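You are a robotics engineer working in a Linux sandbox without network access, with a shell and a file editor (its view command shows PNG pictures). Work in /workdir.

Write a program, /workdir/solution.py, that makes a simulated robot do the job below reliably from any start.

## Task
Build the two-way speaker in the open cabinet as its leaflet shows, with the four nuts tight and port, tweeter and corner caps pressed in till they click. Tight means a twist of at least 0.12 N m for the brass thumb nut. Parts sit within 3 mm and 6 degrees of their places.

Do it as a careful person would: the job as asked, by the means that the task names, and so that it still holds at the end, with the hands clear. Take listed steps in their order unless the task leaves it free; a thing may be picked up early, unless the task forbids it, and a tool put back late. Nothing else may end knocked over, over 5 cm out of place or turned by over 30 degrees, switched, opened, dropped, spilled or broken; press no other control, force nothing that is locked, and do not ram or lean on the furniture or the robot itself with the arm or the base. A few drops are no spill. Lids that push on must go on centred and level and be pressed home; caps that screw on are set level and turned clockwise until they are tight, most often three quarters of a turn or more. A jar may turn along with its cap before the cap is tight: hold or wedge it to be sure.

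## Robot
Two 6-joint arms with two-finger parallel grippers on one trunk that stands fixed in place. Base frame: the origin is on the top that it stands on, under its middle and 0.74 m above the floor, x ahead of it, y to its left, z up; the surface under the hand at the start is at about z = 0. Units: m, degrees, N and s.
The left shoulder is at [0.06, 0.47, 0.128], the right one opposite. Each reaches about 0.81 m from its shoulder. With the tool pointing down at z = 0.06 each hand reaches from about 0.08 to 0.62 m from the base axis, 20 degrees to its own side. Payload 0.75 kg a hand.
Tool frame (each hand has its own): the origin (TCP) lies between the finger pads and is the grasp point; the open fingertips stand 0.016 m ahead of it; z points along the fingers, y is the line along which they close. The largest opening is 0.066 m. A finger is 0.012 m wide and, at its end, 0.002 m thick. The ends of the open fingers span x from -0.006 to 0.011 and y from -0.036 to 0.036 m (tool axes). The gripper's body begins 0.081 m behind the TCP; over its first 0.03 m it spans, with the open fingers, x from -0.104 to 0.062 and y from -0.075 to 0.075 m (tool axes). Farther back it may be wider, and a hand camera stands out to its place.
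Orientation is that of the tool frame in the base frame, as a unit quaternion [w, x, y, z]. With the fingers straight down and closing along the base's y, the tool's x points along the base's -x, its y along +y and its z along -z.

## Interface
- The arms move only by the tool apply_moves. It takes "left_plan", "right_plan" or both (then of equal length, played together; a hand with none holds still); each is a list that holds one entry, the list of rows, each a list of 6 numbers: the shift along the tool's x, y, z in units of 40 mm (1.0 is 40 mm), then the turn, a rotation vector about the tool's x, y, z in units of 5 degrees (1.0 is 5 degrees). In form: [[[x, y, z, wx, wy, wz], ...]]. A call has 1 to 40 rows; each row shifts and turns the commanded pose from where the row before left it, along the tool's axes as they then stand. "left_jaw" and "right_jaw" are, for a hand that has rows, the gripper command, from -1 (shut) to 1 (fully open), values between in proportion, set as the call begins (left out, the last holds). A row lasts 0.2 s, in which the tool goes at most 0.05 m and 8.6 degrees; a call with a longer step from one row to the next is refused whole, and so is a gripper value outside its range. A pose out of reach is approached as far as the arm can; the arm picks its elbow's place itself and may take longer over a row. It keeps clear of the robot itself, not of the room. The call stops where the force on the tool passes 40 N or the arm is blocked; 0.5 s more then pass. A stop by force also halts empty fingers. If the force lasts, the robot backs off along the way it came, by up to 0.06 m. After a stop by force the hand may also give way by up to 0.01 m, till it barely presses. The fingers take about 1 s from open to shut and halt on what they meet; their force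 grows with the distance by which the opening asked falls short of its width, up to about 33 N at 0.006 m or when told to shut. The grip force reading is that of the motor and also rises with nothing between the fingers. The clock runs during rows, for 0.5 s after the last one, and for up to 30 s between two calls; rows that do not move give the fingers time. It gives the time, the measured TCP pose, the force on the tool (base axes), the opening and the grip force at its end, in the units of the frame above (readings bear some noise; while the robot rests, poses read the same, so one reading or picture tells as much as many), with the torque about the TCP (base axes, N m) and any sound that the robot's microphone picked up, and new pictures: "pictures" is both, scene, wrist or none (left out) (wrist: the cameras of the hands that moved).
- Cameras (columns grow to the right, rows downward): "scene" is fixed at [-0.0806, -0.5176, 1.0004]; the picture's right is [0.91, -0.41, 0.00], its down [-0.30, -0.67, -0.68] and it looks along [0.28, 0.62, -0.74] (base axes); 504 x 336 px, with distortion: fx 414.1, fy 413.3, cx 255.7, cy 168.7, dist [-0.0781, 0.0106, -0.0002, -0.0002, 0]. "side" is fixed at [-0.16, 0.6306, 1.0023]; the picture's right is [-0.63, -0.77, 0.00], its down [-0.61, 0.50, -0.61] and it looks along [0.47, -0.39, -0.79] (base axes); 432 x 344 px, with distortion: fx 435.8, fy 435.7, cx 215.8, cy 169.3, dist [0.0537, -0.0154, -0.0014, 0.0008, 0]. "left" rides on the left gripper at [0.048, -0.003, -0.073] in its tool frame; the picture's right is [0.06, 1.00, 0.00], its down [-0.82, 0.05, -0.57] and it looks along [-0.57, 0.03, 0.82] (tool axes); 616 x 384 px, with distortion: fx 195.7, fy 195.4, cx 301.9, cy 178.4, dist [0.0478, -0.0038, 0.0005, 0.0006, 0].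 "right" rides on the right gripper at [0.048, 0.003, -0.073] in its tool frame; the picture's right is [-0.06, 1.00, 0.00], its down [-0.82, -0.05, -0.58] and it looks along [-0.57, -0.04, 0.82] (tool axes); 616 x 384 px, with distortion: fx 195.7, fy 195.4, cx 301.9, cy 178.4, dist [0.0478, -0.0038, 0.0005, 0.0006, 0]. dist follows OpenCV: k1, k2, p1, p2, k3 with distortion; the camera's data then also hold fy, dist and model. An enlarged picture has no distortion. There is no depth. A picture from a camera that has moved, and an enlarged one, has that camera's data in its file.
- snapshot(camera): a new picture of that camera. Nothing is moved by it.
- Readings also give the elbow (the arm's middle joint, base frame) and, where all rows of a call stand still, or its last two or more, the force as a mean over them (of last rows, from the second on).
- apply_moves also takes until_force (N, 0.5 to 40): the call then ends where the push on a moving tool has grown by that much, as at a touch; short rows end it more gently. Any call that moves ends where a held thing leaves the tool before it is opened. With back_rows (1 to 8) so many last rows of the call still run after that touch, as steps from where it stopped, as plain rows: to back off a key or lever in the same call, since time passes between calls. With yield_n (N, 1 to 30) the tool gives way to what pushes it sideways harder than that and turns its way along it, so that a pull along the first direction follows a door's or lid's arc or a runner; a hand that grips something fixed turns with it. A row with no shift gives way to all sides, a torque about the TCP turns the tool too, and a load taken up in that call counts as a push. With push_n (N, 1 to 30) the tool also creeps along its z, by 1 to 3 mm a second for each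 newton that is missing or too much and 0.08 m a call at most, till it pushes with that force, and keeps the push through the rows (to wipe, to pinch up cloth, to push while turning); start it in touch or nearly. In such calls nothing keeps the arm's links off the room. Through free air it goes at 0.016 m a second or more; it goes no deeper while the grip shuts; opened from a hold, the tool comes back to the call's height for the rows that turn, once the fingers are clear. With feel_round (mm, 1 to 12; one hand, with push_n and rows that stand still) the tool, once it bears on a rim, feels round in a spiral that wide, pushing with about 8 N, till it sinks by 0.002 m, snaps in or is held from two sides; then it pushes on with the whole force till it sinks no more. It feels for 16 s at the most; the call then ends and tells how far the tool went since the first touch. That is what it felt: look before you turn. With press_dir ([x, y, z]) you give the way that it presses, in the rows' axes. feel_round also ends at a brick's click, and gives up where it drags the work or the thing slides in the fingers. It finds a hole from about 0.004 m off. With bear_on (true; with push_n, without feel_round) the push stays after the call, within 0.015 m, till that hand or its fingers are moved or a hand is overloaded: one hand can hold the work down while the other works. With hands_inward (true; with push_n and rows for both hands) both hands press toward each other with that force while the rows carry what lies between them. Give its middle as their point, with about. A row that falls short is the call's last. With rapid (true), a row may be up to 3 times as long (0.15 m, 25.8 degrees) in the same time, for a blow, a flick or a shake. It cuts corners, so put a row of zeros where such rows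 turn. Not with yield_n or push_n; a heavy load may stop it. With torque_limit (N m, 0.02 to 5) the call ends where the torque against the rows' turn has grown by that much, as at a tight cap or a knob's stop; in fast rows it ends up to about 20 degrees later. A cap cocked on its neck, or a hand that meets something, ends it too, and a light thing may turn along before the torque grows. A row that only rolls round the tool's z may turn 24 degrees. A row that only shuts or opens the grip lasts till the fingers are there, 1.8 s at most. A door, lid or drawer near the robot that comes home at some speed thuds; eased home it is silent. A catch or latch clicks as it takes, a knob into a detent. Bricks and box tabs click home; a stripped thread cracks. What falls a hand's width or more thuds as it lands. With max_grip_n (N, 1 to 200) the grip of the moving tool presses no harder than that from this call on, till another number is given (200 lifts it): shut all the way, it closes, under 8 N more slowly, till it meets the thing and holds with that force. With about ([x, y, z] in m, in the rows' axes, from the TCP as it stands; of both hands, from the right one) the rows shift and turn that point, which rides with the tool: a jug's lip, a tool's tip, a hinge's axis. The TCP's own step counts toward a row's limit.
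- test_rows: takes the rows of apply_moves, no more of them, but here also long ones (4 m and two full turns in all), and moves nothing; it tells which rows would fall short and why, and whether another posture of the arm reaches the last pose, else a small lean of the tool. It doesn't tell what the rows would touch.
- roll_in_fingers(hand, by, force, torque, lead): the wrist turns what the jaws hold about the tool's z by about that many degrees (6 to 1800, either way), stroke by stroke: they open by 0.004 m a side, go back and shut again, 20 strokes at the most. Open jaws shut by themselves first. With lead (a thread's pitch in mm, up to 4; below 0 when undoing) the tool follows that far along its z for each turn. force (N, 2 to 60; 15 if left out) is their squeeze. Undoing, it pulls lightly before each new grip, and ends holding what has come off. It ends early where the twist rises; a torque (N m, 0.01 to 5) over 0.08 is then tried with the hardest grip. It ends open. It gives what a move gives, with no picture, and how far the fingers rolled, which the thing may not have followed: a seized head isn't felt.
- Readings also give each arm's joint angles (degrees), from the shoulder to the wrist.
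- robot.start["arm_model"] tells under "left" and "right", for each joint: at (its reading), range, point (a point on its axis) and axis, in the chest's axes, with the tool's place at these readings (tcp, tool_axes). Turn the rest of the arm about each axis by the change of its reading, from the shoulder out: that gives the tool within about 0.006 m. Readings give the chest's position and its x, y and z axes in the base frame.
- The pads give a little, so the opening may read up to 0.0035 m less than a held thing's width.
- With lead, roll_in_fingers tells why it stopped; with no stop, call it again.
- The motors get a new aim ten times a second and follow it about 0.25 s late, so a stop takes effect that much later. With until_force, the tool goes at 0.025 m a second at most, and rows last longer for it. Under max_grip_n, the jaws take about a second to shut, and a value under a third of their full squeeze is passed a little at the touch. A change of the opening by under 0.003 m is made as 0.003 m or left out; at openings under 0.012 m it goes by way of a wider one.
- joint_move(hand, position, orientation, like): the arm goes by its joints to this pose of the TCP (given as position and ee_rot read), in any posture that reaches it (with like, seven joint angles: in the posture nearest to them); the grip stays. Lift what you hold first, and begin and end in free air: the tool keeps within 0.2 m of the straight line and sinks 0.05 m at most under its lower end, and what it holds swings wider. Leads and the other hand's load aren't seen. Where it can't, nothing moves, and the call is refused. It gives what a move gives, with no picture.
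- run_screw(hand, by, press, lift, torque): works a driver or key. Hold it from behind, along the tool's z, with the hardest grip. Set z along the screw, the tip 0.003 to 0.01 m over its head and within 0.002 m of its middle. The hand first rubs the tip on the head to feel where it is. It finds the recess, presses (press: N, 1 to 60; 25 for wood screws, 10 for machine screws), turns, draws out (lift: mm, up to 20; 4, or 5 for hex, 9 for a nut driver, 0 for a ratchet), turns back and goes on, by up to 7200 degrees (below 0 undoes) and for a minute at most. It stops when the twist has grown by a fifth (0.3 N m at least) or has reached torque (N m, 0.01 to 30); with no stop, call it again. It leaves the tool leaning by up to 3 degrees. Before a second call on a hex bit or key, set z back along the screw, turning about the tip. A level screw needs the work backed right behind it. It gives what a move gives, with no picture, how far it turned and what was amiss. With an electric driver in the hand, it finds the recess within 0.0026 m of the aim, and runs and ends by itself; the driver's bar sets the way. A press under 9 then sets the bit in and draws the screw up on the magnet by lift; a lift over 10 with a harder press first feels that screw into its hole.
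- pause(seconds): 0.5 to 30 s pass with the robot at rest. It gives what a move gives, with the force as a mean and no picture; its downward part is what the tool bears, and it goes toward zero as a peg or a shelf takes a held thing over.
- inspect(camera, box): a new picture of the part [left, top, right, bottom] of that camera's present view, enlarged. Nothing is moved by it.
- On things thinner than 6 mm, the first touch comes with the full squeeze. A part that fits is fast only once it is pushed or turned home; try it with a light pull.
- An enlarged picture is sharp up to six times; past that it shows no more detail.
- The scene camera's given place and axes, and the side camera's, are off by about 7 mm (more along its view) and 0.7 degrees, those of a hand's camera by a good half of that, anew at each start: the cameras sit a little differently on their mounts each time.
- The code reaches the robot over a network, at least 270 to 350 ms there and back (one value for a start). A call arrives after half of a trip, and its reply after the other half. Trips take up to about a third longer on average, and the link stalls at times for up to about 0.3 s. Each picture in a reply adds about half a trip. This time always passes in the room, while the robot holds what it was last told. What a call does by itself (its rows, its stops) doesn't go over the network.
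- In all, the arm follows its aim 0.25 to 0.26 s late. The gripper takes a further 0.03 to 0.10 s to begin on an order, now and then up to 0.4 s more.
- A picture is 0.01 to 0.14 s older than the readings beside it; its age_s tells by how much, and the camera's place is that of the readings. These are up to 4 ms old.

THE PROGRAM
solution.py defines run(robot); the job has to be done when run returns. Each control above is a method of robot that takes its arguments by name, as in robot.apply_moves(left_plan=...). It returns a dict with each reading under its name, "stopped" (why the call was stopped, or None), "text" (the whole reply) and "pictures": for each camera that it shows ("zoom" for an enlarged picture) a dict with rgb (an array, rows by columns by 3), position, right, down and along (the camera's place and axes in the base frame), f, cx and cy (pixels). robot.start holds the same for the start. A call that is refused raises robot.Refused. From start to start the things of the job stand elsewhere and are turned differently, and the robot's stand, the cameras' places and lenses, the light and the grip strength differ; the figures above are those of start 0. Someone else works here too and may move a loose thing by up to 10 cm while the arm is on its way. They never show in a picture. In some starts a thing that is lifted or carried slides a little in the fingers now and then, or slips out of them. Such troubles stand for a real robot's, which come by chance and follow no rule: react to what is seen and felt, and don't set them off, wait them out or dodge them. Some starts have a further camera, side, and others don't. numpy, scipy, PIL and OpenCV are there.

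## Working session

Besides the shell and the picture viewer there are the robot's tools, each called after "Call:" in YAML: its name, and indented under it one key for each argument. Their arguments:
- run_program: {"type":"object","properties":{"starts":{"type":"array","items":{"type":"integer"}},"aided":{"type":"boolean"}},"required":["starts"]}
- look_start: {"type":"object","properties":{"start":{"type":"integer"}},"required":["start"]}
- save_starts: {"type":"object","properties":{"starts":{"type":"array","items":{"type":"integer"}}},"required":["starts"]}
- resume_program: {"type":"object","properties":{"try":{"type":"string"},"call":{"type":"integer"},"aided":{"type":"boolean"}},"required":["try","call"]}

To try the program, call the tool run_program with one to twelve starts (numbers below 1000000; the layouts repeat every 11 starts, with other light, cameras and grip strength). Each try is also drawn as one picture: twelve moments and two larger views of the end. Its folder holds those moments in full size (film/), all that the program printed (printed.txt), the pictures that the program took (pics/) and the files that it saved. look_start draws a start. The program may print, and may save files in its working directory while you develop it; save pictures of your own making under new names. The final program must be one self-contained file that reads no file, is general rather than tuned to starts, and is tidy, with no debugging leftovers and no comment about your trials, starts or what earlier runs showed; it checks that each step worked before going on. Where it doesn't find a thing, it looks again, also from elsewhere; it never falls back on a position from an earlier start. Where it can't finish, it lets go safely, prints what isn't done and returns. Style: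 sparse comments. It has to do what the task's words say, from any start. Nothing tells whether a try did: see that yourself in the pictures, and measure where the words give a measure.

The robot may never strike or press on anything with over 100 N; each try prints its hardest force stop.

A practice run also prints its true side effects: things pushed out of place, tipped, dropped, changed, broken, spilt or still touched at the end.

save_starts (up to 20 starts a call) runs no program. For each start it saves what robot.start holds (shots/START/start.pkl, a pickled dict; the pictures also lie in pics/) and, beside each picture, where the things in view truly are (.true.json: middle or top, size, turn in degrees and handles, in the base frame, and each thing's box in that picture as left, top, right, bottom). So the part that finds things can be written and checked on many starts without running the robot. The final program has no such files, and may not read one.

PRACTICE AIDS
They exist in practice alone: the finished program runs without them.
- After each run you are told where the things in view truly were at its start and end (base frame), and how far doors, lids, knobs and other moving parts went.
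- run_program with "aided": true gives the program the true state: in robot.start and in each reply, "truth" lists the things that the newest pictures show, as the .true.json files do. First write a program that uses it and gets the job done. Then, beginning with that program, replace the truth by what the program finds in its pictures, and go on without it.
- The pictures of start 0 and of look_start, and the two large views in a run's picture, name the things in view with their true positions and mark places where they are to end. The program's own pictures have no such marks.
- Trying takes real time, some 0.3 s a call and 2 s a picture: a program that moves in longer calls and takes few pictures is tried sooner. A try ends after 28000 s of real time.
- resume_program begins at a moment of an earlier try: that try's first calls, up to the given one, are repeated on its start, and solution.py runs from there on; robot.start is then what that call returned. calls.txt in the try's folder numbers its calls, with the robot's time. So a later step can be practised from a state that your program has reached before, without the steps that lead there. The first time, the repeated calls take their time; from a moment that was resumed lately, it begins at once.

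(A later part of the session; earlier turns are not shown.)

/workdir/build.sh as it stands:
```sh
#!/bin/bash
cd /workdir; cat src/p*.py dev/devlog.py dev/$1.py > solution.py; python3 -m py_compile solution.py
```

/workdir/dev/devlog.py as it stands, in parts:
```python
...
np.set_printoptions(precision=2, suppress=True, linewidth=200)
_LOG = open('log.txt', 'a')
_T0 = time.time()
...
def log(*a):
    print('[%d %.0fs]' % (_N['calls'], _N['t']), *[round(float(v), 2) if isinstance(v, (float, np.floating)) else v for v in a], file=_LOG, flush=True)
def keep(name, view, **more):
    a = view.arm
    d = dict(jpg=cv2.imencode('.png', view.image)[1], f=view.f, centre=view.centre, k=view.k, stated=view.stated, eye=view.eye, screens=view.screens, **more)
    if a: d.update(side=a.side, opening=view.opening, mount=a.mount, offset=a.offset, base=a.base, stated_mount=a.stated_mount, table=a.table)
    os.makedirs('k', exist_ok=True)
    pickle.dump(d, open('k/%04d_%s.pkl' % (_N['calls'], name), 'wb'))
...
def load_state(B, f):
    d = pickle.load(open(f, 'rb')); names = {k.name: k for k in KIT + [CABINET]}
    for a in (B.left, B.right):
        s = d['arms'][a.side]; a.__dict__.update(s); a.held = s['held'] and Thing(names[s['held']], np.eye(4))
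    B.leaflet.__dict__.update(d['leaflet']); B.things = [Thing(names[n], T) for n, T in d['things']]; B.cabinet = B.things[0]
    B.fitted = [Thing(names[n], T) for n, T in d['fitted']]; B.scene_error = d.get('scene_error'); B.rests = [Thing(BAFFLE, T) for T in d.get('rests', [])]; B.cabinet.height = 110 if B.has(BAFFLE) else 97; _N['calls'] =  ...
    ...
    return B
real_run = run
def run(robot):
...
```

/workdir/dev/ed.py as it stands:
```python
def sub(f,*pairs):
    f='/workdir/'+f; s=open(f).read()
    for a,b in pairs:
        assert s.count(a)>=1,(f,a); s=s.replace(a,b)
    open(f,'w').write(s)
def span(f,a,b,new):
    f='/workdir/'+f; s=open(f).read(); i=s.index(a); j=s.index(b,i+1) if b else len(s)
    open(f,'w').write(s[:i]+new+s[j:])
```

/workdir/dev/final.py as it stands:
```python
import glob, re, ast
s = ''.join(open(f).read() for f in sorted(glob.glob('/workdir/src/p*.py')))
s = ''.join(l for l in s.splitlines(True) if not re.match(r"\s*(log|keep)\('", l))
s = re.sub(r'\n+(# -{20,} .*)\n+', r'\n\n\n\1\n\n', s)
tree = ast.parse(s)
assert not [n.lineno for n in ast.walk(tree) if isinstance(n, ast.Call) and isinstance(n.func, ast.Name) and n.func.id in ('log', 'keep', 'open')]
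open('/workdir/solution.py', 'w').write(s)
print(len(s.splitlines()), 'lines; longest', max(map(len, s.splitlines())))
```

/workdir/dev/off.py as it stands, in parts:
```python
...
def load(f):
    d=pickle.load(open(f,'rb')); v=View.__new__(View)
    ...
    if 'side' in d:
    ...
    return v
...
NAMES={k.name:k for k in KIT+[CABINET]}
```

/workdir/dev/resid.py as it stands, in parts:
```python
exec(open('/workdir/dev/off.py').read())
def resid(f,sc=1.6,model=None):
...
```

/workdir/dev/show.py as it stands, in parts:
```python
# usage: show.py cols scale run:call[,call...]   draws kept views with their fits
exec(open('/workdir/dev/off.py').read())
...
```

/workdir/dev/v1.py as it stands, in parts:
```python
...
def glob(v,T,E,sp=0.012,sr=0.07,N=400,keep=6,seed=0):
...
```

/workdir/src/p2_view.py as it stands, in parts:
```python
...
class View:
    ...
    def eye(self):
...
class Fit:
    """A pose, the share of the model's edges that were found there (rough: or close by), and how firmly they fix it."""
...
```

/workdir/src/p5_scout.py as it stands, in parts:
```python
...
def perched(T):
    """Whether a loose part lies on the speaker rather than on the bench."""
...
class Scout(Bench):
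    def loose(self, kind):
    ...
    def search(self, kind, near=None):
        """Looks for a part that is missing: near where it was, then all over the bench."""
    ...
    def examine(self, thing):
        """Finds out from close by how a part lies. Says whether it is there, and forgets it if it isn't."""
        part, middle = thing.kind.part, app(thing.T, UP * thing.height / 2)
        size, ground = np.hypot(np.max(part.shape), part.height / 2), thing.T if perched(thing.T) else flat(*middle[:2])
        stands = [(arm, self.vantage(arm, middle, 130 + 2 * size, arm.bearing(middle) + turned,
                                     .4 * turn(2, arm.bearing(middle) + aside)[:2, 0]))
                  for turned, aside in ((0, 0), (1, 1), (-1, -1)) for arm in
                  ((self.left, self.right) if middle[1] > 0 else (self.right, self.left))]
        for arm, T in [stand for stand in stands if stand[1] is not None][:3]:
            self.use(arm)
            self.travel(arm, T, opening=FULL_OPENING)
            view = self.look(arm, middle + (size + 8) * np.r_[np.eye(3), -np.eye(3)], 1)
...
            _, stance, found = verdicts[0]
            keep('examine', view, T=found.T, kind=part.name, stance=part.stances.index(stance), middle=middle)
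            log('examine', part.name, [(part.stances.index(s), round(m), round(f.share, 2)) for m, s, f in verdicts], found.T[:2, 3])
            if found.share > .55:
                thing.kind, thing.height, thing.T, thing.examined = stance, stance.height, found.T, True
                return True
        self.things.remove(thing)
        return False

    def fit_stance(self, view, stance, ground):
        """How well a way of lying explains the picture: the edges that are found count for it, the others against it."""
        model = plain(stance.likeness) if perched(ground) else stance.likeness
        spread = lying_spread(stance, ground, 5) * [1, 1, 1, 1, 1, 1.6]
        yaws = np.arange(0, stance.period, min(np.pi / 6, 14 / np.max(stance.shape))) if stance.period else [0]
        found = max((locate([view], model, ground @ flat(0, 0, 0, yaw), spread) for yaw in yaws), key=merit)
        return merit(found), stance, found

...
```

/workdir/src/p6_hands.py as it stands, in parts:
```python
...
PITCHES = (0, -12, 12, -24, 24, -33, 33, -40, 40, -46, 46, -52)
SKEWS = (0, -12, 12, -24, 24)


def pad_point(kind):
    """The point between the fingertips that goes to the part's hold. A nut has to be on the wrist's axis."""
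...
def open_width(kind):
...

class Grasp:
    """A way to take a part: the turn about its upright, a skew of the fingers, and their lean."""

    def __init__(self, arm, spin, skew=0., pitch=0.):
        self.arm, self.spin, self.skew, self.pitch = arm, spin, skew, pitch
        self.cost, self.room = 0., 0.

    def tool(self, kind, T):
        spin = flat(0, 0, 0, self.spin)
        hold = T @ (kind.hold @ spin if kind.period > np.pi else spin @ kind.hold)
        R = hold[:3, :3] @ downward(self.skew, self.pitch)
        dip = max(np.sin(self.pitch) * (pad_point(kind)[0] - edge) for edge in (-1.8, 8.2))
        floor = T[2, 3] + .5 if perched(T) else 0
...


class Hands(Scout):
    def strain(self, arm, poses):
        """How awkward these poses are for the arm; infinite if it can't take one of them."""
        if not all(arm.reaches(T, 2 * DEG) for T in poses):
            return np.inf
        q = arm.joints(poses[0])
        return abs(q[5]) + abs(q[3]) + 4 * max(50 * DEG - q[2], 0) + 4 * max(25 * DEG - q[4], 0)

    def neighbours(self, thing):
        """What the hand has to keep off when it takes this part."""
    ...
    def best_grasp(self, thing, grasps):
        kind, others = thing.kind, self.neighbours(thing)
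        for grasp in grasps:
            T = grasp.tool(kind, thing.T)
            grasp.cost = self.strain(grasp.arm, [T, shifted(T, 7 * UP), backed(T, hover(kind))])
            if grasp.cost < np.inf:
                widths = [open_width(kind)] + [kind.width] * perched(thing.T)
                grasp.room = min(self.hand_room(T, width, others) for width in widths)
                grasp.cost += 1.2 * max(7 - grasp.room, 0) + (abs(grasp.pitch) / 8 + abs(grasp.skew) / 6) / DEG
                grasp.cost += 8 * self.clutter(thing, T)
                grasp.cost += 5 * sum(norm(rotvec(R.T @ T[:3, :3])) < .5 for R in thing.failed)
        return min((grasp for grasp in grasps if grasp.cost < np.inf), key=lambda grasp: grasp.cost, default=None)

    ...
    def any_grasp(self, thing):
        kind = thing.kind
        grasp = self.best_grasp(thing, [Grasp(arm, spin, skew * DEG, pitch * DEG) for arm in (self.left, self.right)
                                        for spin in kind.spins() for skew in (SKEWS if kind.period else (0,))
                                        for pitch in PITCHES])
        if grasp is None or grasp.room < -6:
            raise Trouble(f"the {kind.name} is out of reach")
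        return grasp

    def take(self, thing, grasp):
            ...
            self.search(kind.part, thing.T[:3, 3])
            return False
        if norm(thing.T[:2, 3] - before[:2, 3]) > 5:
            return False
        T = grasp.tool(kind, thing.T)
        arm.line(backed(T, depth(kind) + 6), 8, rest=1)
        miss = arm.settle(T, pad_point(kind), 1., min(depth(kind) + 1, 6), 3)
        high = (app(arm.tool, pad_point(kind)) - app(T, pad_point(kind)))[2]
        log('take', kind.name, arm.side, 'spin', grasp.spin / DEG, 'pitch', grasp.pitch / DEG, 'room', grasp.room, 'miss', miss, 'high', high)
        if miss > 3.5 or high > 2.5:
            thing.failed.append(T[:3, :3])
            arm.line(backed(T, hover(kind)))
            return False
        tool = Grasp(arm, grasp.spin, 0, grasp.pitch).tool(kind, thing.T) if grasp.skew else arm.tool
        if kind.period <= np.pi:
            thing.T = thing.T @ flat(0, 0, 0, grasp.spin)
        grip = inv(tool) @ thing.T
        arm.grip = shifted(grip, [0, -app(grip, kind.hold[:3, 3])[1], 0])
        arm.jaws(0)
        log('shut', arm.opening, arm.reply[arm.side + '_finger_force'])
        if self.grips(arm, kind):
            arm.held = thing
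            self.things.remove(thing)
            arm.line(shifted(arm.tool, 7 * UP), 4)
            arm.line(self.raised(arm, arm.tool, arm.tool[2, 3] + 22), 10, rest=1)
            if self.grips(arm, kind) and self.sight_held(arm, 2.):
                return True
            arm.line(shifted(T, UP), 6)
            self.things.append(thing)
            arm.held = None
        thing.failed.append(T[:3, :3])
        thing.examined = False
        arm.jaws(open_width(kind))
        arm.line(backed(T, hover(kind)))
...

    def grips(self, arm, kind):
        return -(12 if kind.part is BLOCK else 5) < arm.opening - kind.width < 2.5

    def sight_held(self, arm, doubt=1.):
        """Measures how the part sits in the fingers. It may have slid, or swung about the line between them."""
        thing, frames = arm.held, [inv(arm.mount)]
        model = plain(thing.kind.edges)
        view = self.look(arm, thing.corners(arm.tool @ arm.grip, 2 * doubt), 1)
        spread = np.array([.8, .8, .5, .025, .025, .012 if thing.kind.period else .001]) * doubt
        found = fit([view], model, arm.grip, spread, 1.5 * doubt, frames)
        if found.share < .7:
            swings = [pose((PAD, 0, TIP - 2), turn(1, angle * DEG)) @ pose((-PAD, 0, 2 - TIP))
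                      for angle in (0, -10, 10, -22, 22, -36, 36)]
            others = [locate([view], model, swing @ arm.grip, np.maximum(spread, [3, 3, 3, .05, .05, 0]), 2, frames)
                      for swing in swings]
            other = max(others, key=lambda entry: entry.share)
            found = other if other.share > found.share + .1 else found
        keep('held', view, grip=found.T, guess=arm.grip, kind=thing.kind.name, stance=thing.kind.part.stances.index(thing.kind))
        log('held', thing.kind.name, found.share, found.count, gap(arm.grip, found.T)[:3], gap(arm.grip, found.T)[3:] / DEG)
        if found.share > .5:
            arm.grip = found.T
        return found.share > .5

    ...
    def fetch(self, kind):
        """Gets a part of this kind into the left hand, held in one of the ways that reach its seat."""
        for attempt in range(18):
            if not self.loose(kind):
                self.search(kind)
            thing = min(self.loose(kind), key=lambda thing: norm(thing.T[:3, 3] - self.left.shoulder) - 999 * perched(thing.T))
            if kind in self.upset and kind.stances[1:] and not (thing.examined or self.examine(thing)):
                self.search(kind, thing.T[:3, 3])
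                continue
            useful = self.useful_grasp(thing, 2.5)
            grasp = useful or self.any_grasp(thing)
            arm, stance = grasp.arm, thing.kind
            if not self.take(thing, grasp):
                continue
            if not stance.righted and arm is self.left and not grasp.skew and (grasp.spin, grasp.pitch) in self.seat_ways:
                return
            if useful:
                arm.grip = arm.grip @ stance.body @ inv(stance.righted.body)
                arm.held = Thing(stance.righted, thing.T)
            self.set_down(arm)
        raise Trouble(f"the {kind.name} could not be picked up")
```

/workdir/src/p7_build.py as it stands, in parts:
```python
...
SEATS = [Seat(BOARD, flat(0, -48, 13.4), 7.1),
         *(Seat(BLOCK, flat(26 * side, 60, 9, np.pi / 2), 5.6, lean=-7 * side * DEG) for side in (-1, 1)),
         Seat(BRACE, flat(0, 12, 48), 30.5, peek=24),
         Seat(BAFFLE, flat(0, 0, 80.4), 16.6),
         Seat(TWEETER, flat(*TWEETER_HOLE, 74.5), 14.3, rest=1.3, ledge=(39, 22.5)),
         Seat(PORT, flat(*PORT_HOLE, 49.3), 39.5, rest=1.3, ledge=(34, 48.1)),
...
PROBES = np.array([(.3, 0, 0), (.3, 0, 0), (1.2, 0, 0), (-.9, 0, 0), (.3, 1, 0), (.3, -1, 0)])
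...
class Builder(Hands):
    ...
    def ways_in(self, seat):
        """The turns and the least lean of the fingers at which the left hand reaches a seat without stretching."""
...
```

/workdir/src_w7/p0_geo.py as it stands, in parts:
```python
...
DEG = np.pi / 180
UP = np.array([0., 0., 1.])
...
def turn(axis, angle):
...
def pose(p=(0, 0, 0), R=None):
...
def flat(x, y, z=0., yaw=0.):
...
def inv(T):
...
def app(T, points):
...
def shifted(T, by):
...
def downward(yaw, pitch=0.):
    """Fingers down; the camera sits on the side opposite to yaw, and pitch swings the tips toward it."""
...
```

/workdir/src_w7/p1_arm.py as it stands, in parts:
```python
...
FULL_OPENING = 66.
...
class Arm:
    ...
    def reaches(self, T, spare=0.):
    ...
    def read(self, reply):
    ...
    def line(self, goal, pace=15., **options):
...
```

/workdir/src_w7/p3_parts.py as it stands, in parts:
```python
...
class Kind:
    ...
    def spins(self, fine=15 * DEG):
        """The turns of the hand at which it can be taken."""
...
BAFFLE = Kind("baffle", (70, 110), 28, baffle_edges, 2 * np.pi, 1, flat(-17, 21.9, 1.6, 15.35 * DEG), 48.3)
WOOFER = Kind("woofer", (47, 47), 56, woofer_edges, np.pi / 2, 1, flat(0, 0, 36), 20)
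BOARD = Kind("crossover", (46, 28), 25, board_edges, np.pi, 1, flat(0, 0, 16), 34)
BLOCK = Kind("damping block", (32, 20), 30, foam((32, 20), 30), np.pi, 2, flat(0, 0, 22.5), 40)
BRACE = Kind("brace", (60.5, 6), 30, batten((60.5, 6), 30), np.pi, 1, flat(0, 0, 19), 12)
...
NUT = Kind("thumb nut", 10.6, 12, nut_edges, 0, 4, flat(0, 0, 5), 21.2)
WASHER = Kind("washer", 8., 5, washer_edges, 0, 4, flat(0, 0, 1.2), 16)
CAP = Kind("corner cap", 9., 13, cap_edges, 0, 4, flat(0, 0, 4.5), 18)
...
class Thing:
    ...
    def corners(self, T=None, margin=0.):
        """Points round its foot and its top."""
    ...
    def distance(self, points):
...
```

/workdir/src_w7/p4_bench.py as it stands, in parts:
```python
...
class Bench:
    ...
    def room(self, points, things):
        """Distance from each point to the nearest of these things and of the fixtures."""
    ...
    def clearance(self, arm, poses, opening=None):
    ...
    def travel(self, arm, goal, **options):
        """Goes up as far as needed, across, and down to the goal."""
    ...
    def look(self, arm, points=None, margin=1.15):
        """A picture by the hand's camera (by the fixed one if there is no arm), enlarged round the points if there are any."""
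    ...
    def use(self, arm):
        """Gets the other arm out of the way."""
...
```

View /tmp/m.png

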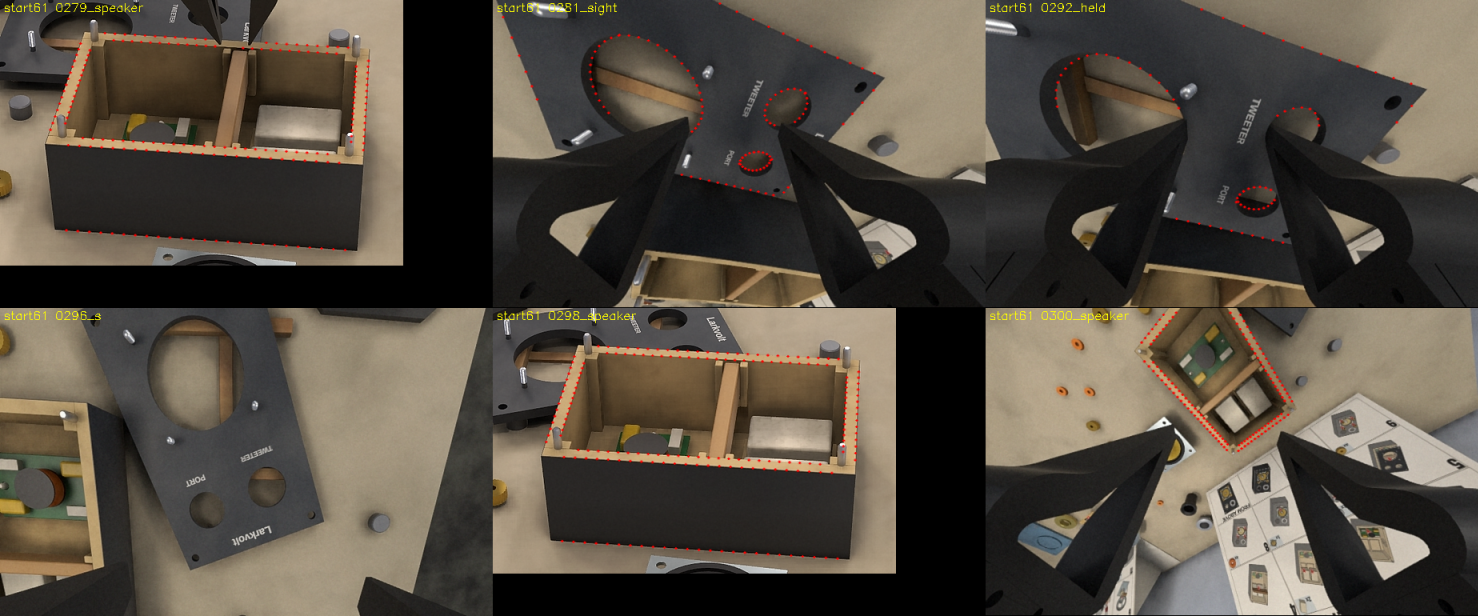

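```bash
cd /workdir; cat > /tmp/e5.py <<'E'
exec(open('/workdir/dev/ed.py').read())
span('src/p6_hands.py','class Grasp:','class Hands','''class Grasp:
    """A way to take a part: the turn about its upright, a skew of the fingers, and their lean forward and sideways."""

    def __init__(self, arm, spin, skew=0., pitch=0., cant=0.):
        self.arm, self.spin, self.skew, self.pitch, self.cant = arm, spin, skew, pitch, cant
        self.cost, self.room = 0., 0.

    def tool(self, kind, T):
        spin, sideways = flat(0, 0, 0, self.spin), abs(np.sin(self.cant))
        hold = T @ (kind.hold @ spin if kind.period > np.pi else spin @ kind.hold) @ pose(-UP * sideways * kind.width / 2)
        R = hold[:3, :3] @ downward(self.skew, self.pitch) @ turn(0, self.cant)
        dip = max(np.sin(self.pitch) * (pad_point(kind)[0] - edge) for edge in (-1.8, 8.2)) + sideways * open_width(kind) / 2
        floor = T[2, 3] + .5 if perched(T) else 0
        return pose(hold[:3, 3] + max(floor + 1.2 + dip - hold[2, 3], 0) * UP - R @ pad_point(kind), R)

    def grip(self, kind, T):
        """How the part will sit in the hand once the fingers have shut and turned its flat faces square to them."""
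        tool, pad = self.arm.tool, pad_point(kind)
        if kind.part in BOXES and (self.skew or self.cant):
            tool = pose(app(tool, pad), Grasp(self.arm, self.spin, 0, self.pitch).tool(kind, T)[:3, :3]) @ pose(-pad)
        grip = inv(tool) @ T @ flat(0, 0, 0, self.spin * (kind.period <= np.pi))
        return shifted(grip, [0, -app(grip, kind.hold[:3, 3])[1], 0])


''')
sub('src/p6_hands.py',
('''        tool = Grasp(arm, grasp.spin, 0, grasp.pitch).tool(kind, thing.T) if grasp.skew else arm.tool
        if kind.period <= np.pi:
            thing.T = thing.T @ flat(0, 0, 0, grasp.spin)
        grip = inv(tool) @ thing.T
        arm.grip = shifted(grip, [0, -app(grip, kind.hold[:3, 3])[1], 0])
''','''        arm.grip = grasp.grip(kind, thing.T)
        thing.T = thing.T @ flat(0, 0, 0, grasp.spin * (kind.period <= np.pi))
'''),
("SKEWS = (0, -12, 12, -24, 24)\n","SKEWS = (0, -12, 12, -24, 24)\nBOXES = (BLOCK, BRACE)\n"),
('''        grasp = self.best_grasp(thing, [Grasp(arm, spin, skew * DEG, pitch * DEG) for arm in (self.left, self.right)
                                        for spin in kind.spins() for skew in (SKEWS if kind.period else (0,))
                                        for pitch in PITCHES])
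        if grasp is None or grasp.room < -6:
''','''        boxy = kind.part in BOXES
        skews = SKEWS if boxy else range(-90, 90, 15) if kind in (BOARD, WOOFER) else (0,)
        for cants in ((0,), SKEWS):
            grasp = self.best_grasp(thing, [Grasp(arm, spin, skew * DEG, pitch * DEG, cant * DEG)
                                            for arm in (self.left, self.right) for spin in kind.spins()
                                            for skew in skews for pitch in PITCHES for cant in cants])
            if not boxy or grasp and grasp.room > 1:
                break
        if grasp is None or grasp.room < -6:
'''),
("(abs(grasp.pitch) / 8 + abs(grasp.skew) / 6) / DEG","(abs(grasp.pitch) / 8 + abs(grasp.cant) / 5) / DEG\n                grasp.cost += abs(grasp.skew) / (6 if kind.part in BOXES else 60) / DEG"),
("arm is self.left and not grasp.skew and (grasp.spin, grasp.pitch) in self.seat_ways:","square and (grasp.spin, grasp.pitch) in self.seat_ways:"),
("            if not stance.righted and square","            square = arm is self.left and not (grasp.skew or grasp.cant)\n            if not stance.righted and square"),
("'pitch', grasp.pitch / DEG, 'room'","'pitch', grasp.pitch / DEG, 'skew', grasp.skew / DEG, 'cant', grasp.cant / DEG, 'room'"),
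('''            arm.line(shifted(arm.tool, 7 * UP), 4)
''','''            arm.line(shifted(arm.tool, 7 * UP), 4)
            self.edge_away(arm)
'''),
('''    def grips(self, arm, kind):''','''    def edge_away(self, arm):
        """Moves a part that has just left the ground away from a fixture on which it would catch going up."""
        if self.room(arm.held.corners(arm.tool @ arm.grip), []).min() < 3:
            goals = [shifted(arm.tool, length * turn(2, angle * DEG)[:, 0] + 2 * UP)
                     for length in (0, 8, 16, 24) for angle in range(0, 360, 30)]
            arm.line(max(goals, key=lambda T: arm.reaches(T) * 99 + min(self.clearance(arm, [T]), 5)), 5)

    def grips(self, arm, kind):'''))
span('src/p5_scout.py','        for arm, T in [stand for stand in stands','    def fit_stance','''        best = Fit(ground), part
        for arm, T in [stand for stand in stands if stand[1] is not None][:3]:
            self.use(arm)
            self.travel(arm, T, opening=FULL_OPENING)
            view = self.look(arm, middle + (size + 8) * np.r_[np.eye(3), -np.eye(3)], 1)
            verdicts = sorted((self.fit_stance(view, stance, ground) for stance in part.stances), key=lambda v: -v[0])
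            _, stance, found = verdicts[0]
            keep('examine', view, T=found.T, kind=part.name, stance=part.stances.index(stance), middle=middle)
            log('examine', part.name, [(part.stances.index(s), round(m), round(f.share, 2)) for m, s, f in verdicts], found.T[:2, 3])
            if found.share > best[0].share:
                best = found, stance
            if found.share > .7:
                break
        found, stance = best
        if found.share < .55:
            self.things.remove(thing)
            return False
        thing.kind, thing.height, thing.T, thing.examined = stance, stance.height, found.T, True
        return True

''')
E
python3 /tmp/e5.py
cat > /tmp/t5.py <<'E'
exec(open('/workdir/dev/off.py').read())
exec(open('/workdir/dev/devlog.py').read().replace("_LOG = open('log.txt', 'a')","_LOG=sys.stdout").split('real_run')[0])
B=Builder(FakeRobot); load_state(B,'/workdir/runs/030_start65/st/0149_block.pkl')
t=B.loose(BLOCK)[0]; t.T=load('/workdir/runs/030_start65/k/0164_examine.pkl').d['T']; B.seat_ways=B.ways_in(SEATS[2])
t0=time.time(); g=B.any_grasp(t); print(g.arm.side,np.array([g.spin,g.skew,g.pitch,g.cant])/DEG,g.room,g.cost,time.time()-t0)
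# how often could a part that is put down at random not be taken?
rng=np.random.default_rng(0)
for f in sorted(glob.glob('/workdir/runs/030_*/st/*survey*')+glob.glob('/workdir/runs/026_*/st/*survey*'))[:8]:
    B=Builder(FakeRobot); load_state(B,f); bad=[]; n=0
    print(f[14:25],[round(B.room(t.corners(),[]).min()) for t in B.loose(BAFFLE)],end=' ')
    for t in list(B.things[1:]):
        if t.kind is BAFFLE: continue
        for rep in range(3 if t.kind.period else 1):
            T0=t.T
            for k in range(50):
                r,a=rng.uniform(30,100),rng.uniform(0,6.28); t.T=shifted(T0,[r*np.cos(a),r*np.sin(a),0])@flat(0,0,0,rng.uniform(-.3,.3))
                o=[x for x in B.things if x is not t]
                if B.room(t.corners(),o).min()>8 and all(t.distance(x.corners()).min()>8 for x in o): break
            else: t.T=T0; continue
            n+=1
            try:
                g=B.any_grasp(t)
                if g.room<0: bad.append((t.kind.name,round(g.room)))
            except Trouble: bad.append((t.kind.name,t.T[:2,3].round()))
            t.T=T0
    print(n,bad)
E
timeout 570 python3 /tmp/t5.py
```

```text
left [  0.   0. -12. -24.] 7.779223955344833 7.655743610144662 0.7965822219848633
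026_start40 [45] 29 []
026_start41 [114] 23 []
026_start42 [40] 29 [('tweeter', array([711., -65.]))]
026_start43 [60] 23 []
026_start44 [38] 29 []
026_start45 [0] 28 []
026_start46 [45] 29 []
026_start47 [31] 29 []
```

```bash
cd /workdir; echo "030_start65/st/0149_block.pkl 3" > dev/resume.txt; ./build.sh part; ls runs/030_start61/st | head -6 | tr '\n' ' '; sed -n 148,151p runs/030_start65/calls.txt | cut -c1-100
```

```text
0059_survey.pkl 0096_crossover.pkl 0146_block.pkl 0192_block.pkl 0278_brace.pkl 0326_baffle.pkl 148 301.8 s snapshot
149 302.4 s inspect
150 307.9 s apply_moves
151 308.2 s inspect
```

Call:
resume_program:
  try: "030_start65"
  call: 149

```text
start 65: the program ran to its end; ended at 469 s after 76 calls; force stops 0; side effects: none; picture: runs/031_start65/film.png
truly, at the start (base frame, m): open speaker cabinet middle [0.378, 0.242, 0.049], turned -93.0 degrees; crossover board middle [0.101, 0.162, 0.013], turned -27.0 degrees; wooden brace middle [0.494, 0.545, 0.015], turned 156.0 degrees; damping block middle [0.479, 0.124, 0.015], turned -98.0 degrees; damping block middle [0.49, 0.05, 0.015], turned -90.0 degrees; speaker baffle middle [0.369, 0.422, 0.026], turned -91.0 degrees; square woofer middle [0.374, 0.097, 0.028], turned -83.0 degrees; orange washer middle [0.287, 0.037, 0.003], turned 67.0 degrees; orange washer middle [0.372, -0.127, 0.003], turned 143.0 degrees; orange washer middle [0.265, -0.105, 0.003], turned 96.0 degrees; orange washer middle [0.396, 0.015, 0.003], turned -135.0 degrees; port tube middle [0.479, -0.017, 0.024], turned 53.0 degrees; dome tweeter middle [0.155, -0.14, 0.014], turned -126.0 degrees; brass thumb nut middle [0.179, 0.357, 0.006], turned 52.0 degrees; grey corner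 cap middle [0.208, 0.273, 0.007], turned 106.0 degrees; brass thumb nut middle [0.272, 0.138, 0.006], turned 95.0 degrees
truly, at the end (base frame, m): open speaker cabinet middle [0.377, 0.243, 0.049], turned -93.0 degrees; crossover board middle [0.328, 0.246, 0.026], turned -93.0 degrees; wooden brace middle [0.494, 0.545, 0.015], turned 156.0 degrees; damping block middle [0.437, 0.266, 0.024], turned -93.0 degrees; damping block middle [0.434, 0.214, 0.024], turned -93.0 degrees; speaker baffle middle [0.369, 0.422, 0.026], turned -91.0 degrees; square woofer middle [0.374, 0.097, 0.028], turned -83.0 degrees; orange washer middle [0.287, 0.037, 0.003], turned 67.0 degrees; orange washer middle [0.372, -0.127, 0.003], turned 143.0 degrees; orange washer middle [0.265, -0.105, 0.003], turned 96.0 degrees; orange washer middle [0.396, 0.015, 0.003], turned -135.0 degrees; port tube middle [0.479, -0.017, 0.024], turned 53.0 degrees; dome tweeter middle [0.155, -0.14, 0.014], turned -126.0 degrees; brass thumb nut middle [0.179, 0.357, 0.006], turned 52.0 degrees; grey corner cap middle [0.208, 0.273, 0.007], turned 106.0 degrees; brass thumb nut middle [0.272, 0.138, 0.006], turned 95.0 degrees
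DONE
```

```bash
cd /workdir; grep -v settle runs/031_start65/log.txt | head -16 | cut -c1-170; echo "030_start61/st/0278_brace.pkl 5" > dev/resume.txt; ./build.sh part; awk -F'[[ ]' '$2>=192 && $2<=278' runs/030_start61/log.txt | grep -E "lower|not in|SETB|held" | cut -c1-130;  awk '/state brace/{f=1} /state baffle/{f=0} f' runs/030_start60/log.txt | grep -E "lower|not in|SETB|held|watch|settle" | cut -c1-100
```

```text
[152 309s] sight damping block 0.0 0 [0. 0. 0.]
[154 313s] identify damping block [(2.0, array([460., 133.]))]
[156 317s] examine damping block [(2, -5, 0.56), (0, -5, 0.55), (1, -38, 0.35)] [465.12 132.12]
[159 328s] examine damping block [(0, 24, 0.79), (1, -32, 0.34), (2, -37, 0.38)] [459.63 133.65]
[162 342s] sight damping block 0.75 39 [ 0.98 -0.04  0.11]
[166 350s] take damping block left spin 0.0 pitch -12.0 skew 0.0 cant -24.0 room 7.92 miss 0.6 high -1.4
[167 351s] shut 38.7 32.9
[170 354s] held damping block 0.55 12 [ 9.2  -4.27  5.84] [ 2.07 -7.53  0.3 ]
[172 362s] held damping block 0.65 13 [ 4.72  1.51 13.26] [ -3.23 -34.6    0.18]
[174 369s] set down damping block [211.    71.28  -0.18]
[178 376s] examine damping block [(0, -13, 0.48), (2, -34, 0.3), (1, -76, 0.07)] [217.24  72.42]
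[181 388s] examine damping block [(0, -19, 0.43), (1, -24, 0.41), (2, -51, 0.22)] [214.78  77.95]
[184 399s] examine damping block [(0, -18, 0.46), (1, -44, 0.29), (2, -54, 0.27)] [215.03  78.38]
[186 404s] identify damping block [(3.0, array([208.,  94.]))]
[188 409s] examine damping block [(0, 42, 1.0), (2, -27, 0.41), (1, -43, 0.31)] [208.38  93.68]
[190 413s] sight damping block 1.0 52 [-0.15 -0.01  0.09]
[202 408s] held brace 1.0 47 [ 1.41 -0.66  0.9 ] [-1.94 -0.12  0.04]
[204 416s] held brace 0.85 41 [0.16 0.04 0.08] [0.3  0.46 0.14]
[208 421s] held brace 0.83 39 [ 0.11 -0.1   0.08] [-0.24 -0.03 -0.09]
[215 434s] lower 24.5 [0.71 0.44 4.83] [-1.0, 0.5, 7.8] 10.8
[215 434s] not in
[219 440s] held brace 0.84 42 [3.05 0.03 0.98] [0.58 4.34 0.24]
[223 445s] held brace 0.74 35 [-0.   -0.06  0.01] [-0.12 -0.9  -0.11]
[230 458s] lower 24.5 [1.63 0.44 3.13] [1.4, -3.7, 7.0] 10.8
[231 458s] held brace 0.81 39 [-3.41  0.05 -1.18] [0.14 8.6  0.09]
[231 458s] not in
[235 466s] held brace 0.83 40 [-0.38  0.1  -0.29] [-0.4  -0.32  0.24]
[235 466s] SETBACK the brace hangs askew in the fingers
[238 474s] held brace 0.94 45 [-0.36 -0.05 -0.28] [-0.21 -0.56 -0.07]
[256 504s] held brace 0.94 45 [-2.37 -0.51 -1.14] [-0.7 -1.6 -0.4]
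[258 511s] held brace 0.9 44 [ 0.16 -0.11  0.12] [-0.87  0.44 -0.17]
[262 516s] held brace 0.84 41 [0.22 0.01 0.12] [-0.1   0.08  0.01]
[266 524s] lower 24.5 [ 0.23 -0.79  1.02] [1.9, -1.8, 2.8] 10.8
[267 524s] held brace 0.78 38 [ 0.38 -0.04  0.19] [-0.07 -0.23 -0.08]
[268 527s] lower 17.5 [0.63 0.07 2.64] [0.6, -2.1, 3.5] 10.8
[269 527s] held brace 0.77 37 [0.24 0.07 0.12] [0.09 0.13 0.09]
[270 530s] lower 12.5 [ 0.94 -0.42  2.52] [1.6, -2.3, 3.5] 10.8
[271 532s] lower 0.5 [0.88 0.2  2.04] [0.7, -0.1, 3.6] 10.8
[272 533s] lower -2.0 [0.75 0.05 3.01] [-3.1, 2.9, 0.7] 10.8
[217 417s] watch 3 0.94 0.96 161 [-0.16 -0.3  -0.01] [-0.   -0.   -0.32]
[223 434s]   settle [0.44 0.84 0.02] [ 0.32 -0.12  0.13 -0.13 -0.12  0.17] [ 12.    -7.87 140.78  -3
[227 438s] held baffle 0.88 46 [ 1.48 -0.05  0.13] [-0.02  0.69  1.26]
[229 444s] held baffle 0.89 47 [ 0.05 -0.07 -0.05] [ 0.02  0.13 -0.  ]
[230 444s] watch 5 0.7 0.95 85 [ 0.27 -0.11 -0.  ] [ 0.   -0.    0.01]
[233 450s]   settle [ 0.6   1.38 -0.13] [ 0.03 -0.03  0.05  0.35 -0.16 -0.07] [ 38.17  14.82  92.61 
[236 455s]   settle [-1.97  1.26 -2.03] [-0.07 -0.11 -0.24  0.08 -0.26 -0.07] [ 38.08  14.73  92.32 
[239 460s]   settle [-0.42 -0.85 -1.63] [-0.16 -0.18 -0.06  0.08  0.14 -0.36] [ 37.98  14.67  92.5  
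[240 463s] lower 10.6 [-0.77  0.02  6.12] [-0.5, 1.2, 17.3] 48.0
[240 463s] not in
[244 467s] held baffle 0.96 52 [1.06 0.33 0.23] [-0.38  0.15  0.78]
[245 467s] watch 5 0.74 0.94 91 [-0.04  0.1  -0.  ] [ 0.   -0.    0.11]
[248 473s]   settle [-1.15 -0.75  0.1 ] [-0.16  0.08 -0.1  -0.04  0.02 -0.1 ] [ 37.92  14.58  92.99 
[251 478s]   settle [ 0.45 -0.11 -0.37] [ 0.2  -0.25  0.25 -0.35 -0.21  0.32] [ 38.28  14.25  93.35 
[252 481s] lower 10.6 [ 0.14 -0.15  2.64] [0.9, 0.2, 3.8] 48.0
[253 481s] held baffle 0.93 50 [ 0.13 -0.12  0.9 ] [-1.43  0.36  0.09]
[254 484s] lower -1.4 [ 0.16 -0.28 10.26] [-0.3, 2.0, 20.9] 48.4
[254 484s] not in
[258 488s] held baffle 0.93 51 [0.26 0.07 0.19] [-3.93  0.27  0.42]
[259 488s] watch 5 0.73 0.96 88 [-0.39 -1.4  -0.  ] [ 0.   -0.    0.44]
[262 496s]   settle [0.37 0.8  0.16] [ 0.09 -0.03  0.09  0.05 -0.18  0.04] [ 39.28  12.    96.81  -4
[265 500s]   settle [ 0.72  1.16 -1.88] [ 0.13 -0.23 -0.03  0.12  0.01 -0.08] [ 39.32  11.8   96.7  
[268 505s]   settle [0.48 0.68 0.01] [ 0.04 -0.05  0.1   0.16 -0.17 -0.18] [ 39.22  11.97  96.82  -4
[269 507s] lower 10.6 [ 0.84 -0.45  6.78] [0.0, -0.4, 18.1] 48.0
[269 507s] not in
[273 512s] held baffle 0.93 51 [-0.03  0.09  0.03] [ 0.29 -0.2   0.01]
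[274 512s] watch 5 0.71 0.94 87 [ 0.04  0.03 -0.  ] [ 0.   -0.   -0.04]
[277 518s]   settle [ 0.2  -0.04 -1.23] [-0.08 -0.11 -0.08  0.2   0.15 -0.29] [ 38.87  11.84  96.77 
[278 520s] lower 10.6 [0.46 0.45 0.52] [1.1, 0.0, 1.9] 48.0
[279 520s] held baffle 0.93 50 [ 0.02 -0.06 -0.13] [0.2  0.14 0.  ]
[280 523s] lower -1.4 [0.57 0.81 1.87] [2.6, -0.7, 5.6] 48.0
[281 524s] lower -2.0 [0.6  0.86 2.34] [1.7, 0.6, 9.0] 48.0
```

Call:
resume_program:
  try: "030_start61"
  call: 278

```text
start 61: the program ran to its end; ended at 614 s after 43 calls; force stops 0; side effects: none; picture: runs/032_start61/film.png
truly, at the start (base frame, m): open speaker cabinet middle [0.36, 0.19, 0.049], turned -90.0 degrees; crossover board middle [0.056, 0.12, 0.013], turned -69.0 degrees; wooden brace middle [0.474, 0.506, 0.015], turned 21.0 degrees; damping block middle [0.485, 0.044, 0.015], turned -108.0 degrees; damping block middle [0.387, -0.143, 0.015], turned -149.0 degrees; speaker baffle middle [0.268, 0.355, 0.026], turned -89.0 degrees; square woofer middle [0.381, 0.012, 0.028], turned -93.0 degrees; orange washer middle [0.18, -0.072, 0.003], turned -63.0 degrees; orange washer middle [0.16, 0.025, 0.003], turned -75.0 degrees; orange washer middle [0.212, -0.033, 0.003], turned 27.0 degrees; orange washer middle [0.498, -0.161, 0.003], turned 108.0 degrees; port tube middle [0.542, -0.078, 0.024], turned 75.0 degrees; dome tweeter middle [0.634, -0.11, 0.014], turned -90.0 degrees; brass thumb nut middle [0.165, 0.095, 0.006], turned -171.0 degrees; grey corner cap middle [0.459, 0.308, 0.007], turned 150.0 degrees; brass thumb nut middle [0.306, -0.103, 0.006], turned 69.0 degrees
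truly, at the end (base frame, m): open speaker cabinet middle [0.36, 0.19, 0.049], turned -90.0 degrees; crossover board middle [0.312, 0.19, 0.026], turned -90.0 degrees; wooden brace middle [0.372, 0.191, 0.063], turned -90.0 degrees; damping block middle [0.42, 0.217, 0.024], turned -90.0 degrees; damping block middle [0.419, 0.165, 0.024], turned -90.0 degrees; speaker baffle middle [0.36, 0.19, 0.094], turned -90.0 degrees; square woofer middle [0.381, 0.012, 0.028], turned -93.0 degrees; orange washer middle [0.18, -0.072, 0.003], turned -63.0 degrees; orange washer middle [0.16, 0.025, 0.003], turned -75.0 degrees; orange washer middle [0.212, -0.033, 0.003], turned 27.0 degrees; orange washer middle [0.498, -0.161, 0.003], turned 108.0 degrees; port tube middle [0.542, -0.078, 0.024], turned 75.0 degrees; dome tweeter middle [0.634, -0.11, 0.014], turned -90.0 degrees; brass thumb nut middle [0.165, 0.095, 0.006], turned -171.0 degrees; grey corner cap middle [0.459, 0.308, 0.007], turned 150.0 degrees; brass thumb nut middle [0.306, -0.103, 0.006], turned 69.0 degrees
DONE
```

```bash
cd /workdir; grep -E "held|take|SETB" runs/032_start61/log.txt | cut -c1-140; python3 dev/show.py 2 .8 031_start65:170,172; cat runs/030_*/log.txt | grep " held " | grep -v "~" | python3 -c "
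import sys,re,collections
d=collections.defaultdict(list)
for l in sys.stdin:
    m=re.search(r'held ([a-z ]+) ([\d.]+) (\d+)',l)
    if m: d[m[1]].append((int(m[3]),float(m[2])))
for k,v in d.items(): print(k,len(v),sorted(v)[:3],sorted(s for _,s in v)[:3])"
```

```text
[286 556s] take baffle left spin 0.0 pitch 0.0 skew 0.0 cant 0.0 room 16.32 miss 1.0 high -0.84
[291 562s] held baffle 0.78 56 [ 1.68  0.18 -0.1 ] [ 0.25 -0.27  2.5 ]
[293 568s] held baffle 0.83 59 [ 0.03 -0.03 -0.13] [0.02 0.21 0.02]
[305 586s] held baffle 0.83 59 [ 0.03  0.02 -0.05] [-0.06  0.33  0.02]
[311 596s] held baffle 0.86 61 [-0.06  0.16  0.14] [-0.1   0.12 -0.04]
crossover 54 [(54, 0.68), (54, 0.68), (55, 0.68)] [0.68, 0.68, 0.68]
damping block 124 [(24, 0.73), (24, 0.73), (27, 0.96)] [0.73, 0.73, 0.75]
brace 63 [(33, 0.7), (34, 0.76), (35, 0.69)] [0.69, 0.7, 0.71]
baffle 39 [(42, 0.84), (44, 0.81), (44, 0.86)] [0.77, 0.78, 0.79]
tweeter 60 [(55, 0.82), (55, 0.82), (59, 0.88)] [0.82, 0.82, 0.88]
port 64 [(41, 0.76), (41, 0.77), (45, 0.83)] [0.76, 0.77, 0.83]
woofer 46 [(78, 0.85), (81, 0.89), (82, 0.91)] [0.85, 0.89, 0.91]
washer 189 [(24, 0.83), (27, 0.71), (27, 0.93)] [0.71, 0.79, 0.82]
thumb nut 186 [(35, 0.88), (35, 0.88), (36, 0.9)] [0.88, 0.88, 0.88]
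corner cap 151 [(17, 0.81), (17, 0.85), (17, 1.0)] [0.81, 0.85, 0.86]
```

View /tmp/m.png

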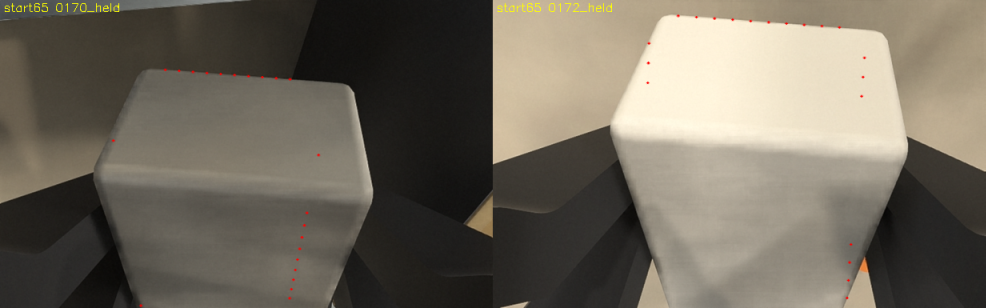

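```bash
cd /workdir; python3 - <<'E'
exec(open('/workdir/dev/ed.py').read())
sub('src/p6_hands.py',
("other = max(others, key=lambda entry: entry.share)\n            found = other if other.share > found.share + .1 else found",
 "other = max(others, key=lambda entry: entry.share * (entry.count > 15))\n            found = other if other.share > found.share + .1 and other.count > 15 else found"),
("if self.grips(arm, kind) and self.sight_held(arm, 2.):","if self.grips(arm, kind) and (self.sight_held(arm, 2.) or grasp.cant):"))
E
cat > /tmp/t6.py <<'E'
exec(open('/workdir/dev/off.py').read())
import re,collections
v=load('/workdir/runs/031_start65/k/0170_held.pkl'); B=Builder(FakeRobot); B.look=lambda *a:v; a=v.arm; a.q=v.q; a.grip=v.d['guess']; a.held=Thing(BLOCK,np.eye(4)); log=print; B.sight_held(a,2.)
D=collections.defaultdict(list)
for r in sorted(glob.glob('/workdir/runs/030_*')+glob.glob('/workdir/runs/028_*')):
    lows=[]; n=0
    for l in open(r+'/log.txt'):
        m=re.search(r'lower (\S+) \[([^\]]*)\]',l)
        if m: lows.append(np.array(m[2].split(),float))
        if 'not in' in l: n+=1; lows=[]
        m=re.match(r'\[(\d+) \S+ seat (?!both)',l)
        if m and lows:
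            f=glob.glob(r+'/k/%04d_seat.pkl'%int(m[1]))
            if f:
                v=load(f[0]); R=v.tool[:3,:3].T@v.d['cab'][:3,:3]; k=NAMES[v.d['kind']]
                w=lows[-2] if len(lows)>2 else lows[-1]
                D[k.name].append(np.r_[(R@(w*[1,1,0]))[:2]+PROBES[n%6][:2]*(.85 if k in (WASHER,NUT,CAP) else 1.2),n])
            lows=[]; n=0
for k,v in D.items():
    v=np.array(v); print(k,len(v),v.mean(0),v.std(0))
print(np.array(D['brace']).T)
E
python3 /tmp/t6.py
```

```text
held damping block 0.42105263157894735 16 [ 4.03 -0.    2.05] [-0.63 14.23 -0.88]
crossover 24 [-0.17  0.12  0.  ] [0.5  0.31 0.  ]
damping block 48 [-0.13 -0.15  0.  ] [0.6  0.78 0.  ]
brace 23 [-0.33  0.05  0.26] [0.45 0.46 0.74]
baffle 21 [ 0.14 -0.15  0.29] [0.45 0.39 0.7 ]
tweeter 20 [-0.07  0.29  0.05] [0.45 0.43 0.22]
port 20 [0.16 0.13 0.05] [0.51 0.52 0.22]
woofer 20 [ 0.01 -0.06  0.1 ] [0.63 0.57 0.3 ]
washer 79 [0.19 0.01 0.22] [0.52 0.5  0.52]
thumb nut 76 [0.26 0.08 0.04] [0.37 0.34 0.19]
corner cap 76 [0.07 0.02 0.01] [0.29 0.29 0.11]
[[-0.17 -0.45 -0.4  -0.54  0.47 -1.02 -0.63  0.22 -0.   -0.61 -1.09 -0.28  0.12 -0.97  0.56 -0.52 -0.29  0.1   0.25 -0.44 -0.71 -0.42 -0.79]
 [-0.44  0.5  -0.08 -0.   -0.09  0.    0.11  0.68  0.23 -0.29 -0.4  -0.13  0.08  0.52  0.2   0.55 -0.83 -0.34  0.59  0.55 -0.68 -0.5   0.93]
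 [ 0.    0.    0.    0.    0.    3.    0.    0.    0.    0.    0.    1.    0.    0.    2.    0.    0.    0.    0.    0.    0.    0.    0.  ]]
```

```bash
cd /workdir; python3 dev/final.py; awk 'length>120{print FILENAME":"FNR": "$0}' solution.py | cut -d: -f2-; cat > dev/unused.py <<'E'
import ast,collections,re
s=open('/workdir/solution.py').read(); t=ast.parse(s)
loads=collections.Counter()
for n in ast.walk(t):
    if isinstance(n,ast.Name) and isinstance(n.ctx,ast.Load): loads[n.id]+=1
    if isinstance(n,ast.Attribute) and isinstance(n.ctx,ast.Load): loads[n.attr]+=1
for n in ast.walk(t):
    if isinstance(n,(ast.FunctionDef,ast.ClassDef)) and not loads[n.name] and not n.name.startswith('__'): print('def',n.name)
    if isinstance(n,ast.Attribute) and isinstance(n.ctx,ast.Store) and not loads[n.attr]: print('attr',n.attr)
    if isinstance(n,ast.FunctionDef):
        L={x.id for x in ast.walk(n) if isinstance(x,ast.Name) and isinstance(x.ctx,ast.Load)}
        for v in {x.id for x in ast.walk(n) if isinstance(x,ast.Name) and isinstance(x.ctx,ast.Store)}|{a.arg for a in n.args.args}:
            if v not in L and v not in('_','self','attempt'): print('local',n.name,v)
for n in t.body:
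    if isinstance(n,ast.Assign):
        for x in ast.walk(n.targets[0]):
            if isinstance(x,ast.Name) and not loads[x.id]: print('const',x.id)
E
python3 dev/unused.py
```

```text
2124 lines; longest 133
614:     return np.vstack([rim((69.9, 109.8), 80, YELLOWER, count=80, trim=12), rim((61., 101.), 80, -LIGHTER, count=80, trim=12)])
669:     return np.vstack([solid(10.6, 3.2, 12, eye, .7 * YELLOWER + .4 * LIGHTER, crease=True), rim(2.8, 12, -LIGHTER, count=12)])
703:     """The model, from any side, of cylinders (radius, bottom, top) on one axis with these rings (radius, z) as edges."""
747:         """Adds a way to lie after a fall. Tipping its +x side up brings the part to the stance that was added before."""
753:         """A round part may lie on its side or stand on its head. A stance is a lean, a height to hold at and a width."""
789:                  [(15.2, 0), (25, 15.5), (25, 22.5), (14.85, 23)], -YELLOWER, (57, 16.5, 50), (90, 10, 33.4), (180, 10, 33.4))
857:              ([GREY, WHITE], 1, 45, np.array([(a * x, b * y) for a in (-1, 1) for b in (-1, 1) for x, y in ((43, 30), (30, 43))]))],
859:     NUT: [([BRASS, GLARE], 1, 12, outline(7.)), ([BRASS], -1, 12, outline(17.)), ([SHADOW, BRASS], 1, 12, np.zeros((1, 2)))],
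876:     """How well each point's colour fits one of the paints, from -1 to 1. Glare may have clipped a warm colour to white."""
882:     inside = [(np.minimum(guess - low, high - guess) / (.1, .02, .025)).min(-1) for low, high in paints for guess in guesses]
943:     Thing(Kind("arm base", radius, height), flat(60, y)) for y in (-470, 470) for radius, height in ((118., 70), (90., 180))]
947:     """Points on the surface of the gripper, in the tool's frame: fingers, rail, cameras and wrist. bulk widens the body."""
953:     points += [(x, y, z) for x in (-22 - .6 * bulk, 22 + .6 * bulk) for y in (-80, -54, -27, 0, 27, 54, 80) for z in (-78, -102)]
980:         face = lattice((0, -120), (1, 620), 4) + np.array([(x, 0, 0) + up * slope for x in (535, 555) for up in (6, 14)])[:, None]
984:                           [segment((0, y, 1), (0, y, 1) + 150 * slope, (0, -np.sign(y), 0), -YELLOWER, 25) for y in (-210, 210)])
1056:         """A picture by the hand's camera (by the fixed one if there is no arm), enlarged round the points if there are any."""
1168:                 out.append(weight @ gap(seen, inv(arm.mount) if own else inv(arm.place(q) @ arm.mount) @ self.cabinet.T))
1233:         self.leaflet.find([view for view in views if view.shows(app(inv(view.eye), [(550, y, 0) for y in range(0, 500, 50)])).any()])
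1246:         return not any(covered(app(local, [T[:3, 3]]), app(local, view.eye[:3, 3]), CABINET.shape, z)[0] for z in (45, FRONT))
1282:                 for score, T in spots(view, view.arm.table, stance) if score > .4 and self.vacant(T) and self.in_sight(view, T)]
1373:         """How well a way of lying explains the picture: the edges that are found count for it, the others against it."""
1518:         hold = T @ (kind.hold @ spin if kind.period > np.pi else spin @ kind.hold) @ pose(-UP * sideways * kind.width / 2)
1520:         dip = max(np.sin(self.pitch) * (pad_point(kind)[0] - edge) for edge in (-1.8, 8.2)) + sideways * open_width(kind) / 2
1546:         posts = [Thing(Kind("post", 3., height), flat(*at)) for places, height in ((PINS, 97), (STUDS, 108)) for at in places]
1548:         around = [Thing(other.kind, self.cabinet.T @ other.T) for other in posts + self.fitted if other.kind is not BAFFLE]
1750:             thing = min(self.loose(kind), key=lambda thing: norm(thing.T[:3, 3] - self.left.shoulder) - 999 * perched(thing.T))
1786:     return [Seat(kind, flat(x, y, z, np.arctan2(np.sign(y - middle[1]), np.sign(x - middle[0]))), entry, peek=-10, **more)
1822:                     poses = [Grasp(arm, spin, 0, pitch).tool(kind, shifted(T, UP * z)) for z in (0, self.height_over(seat))]
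1889:             if seat.kind not in (WOOFER, BRACE) and self.sight_speaker(arm) and norm(gap(before, self.cabinet.T)[:2]) > 2.5:
1903:         """A part that misses its way in is either held up or tipped in the fingers. A washer may tip and still be on."""
1963:             if step and (np.mean(twists[-2:]) > TIGHT or twists[-1] > TIGHT + .035 or np.sum(np.array(twists) > .16) > 5):
2010:         seated, raised = (locate([view], model, guess, [1.5, 1.5, rise, .015 * rise, .015 * rise, twist]) for rise in (.05, 2))
2016:         """Looks at a part that has been let go: from where the hand is and, if it doesn't seem to sit, from elsewhere."""
def wrap
local cabinet_rim eye
def run
local model eye
local calibrate dropped
local press_home step
local screw_on stroke
```

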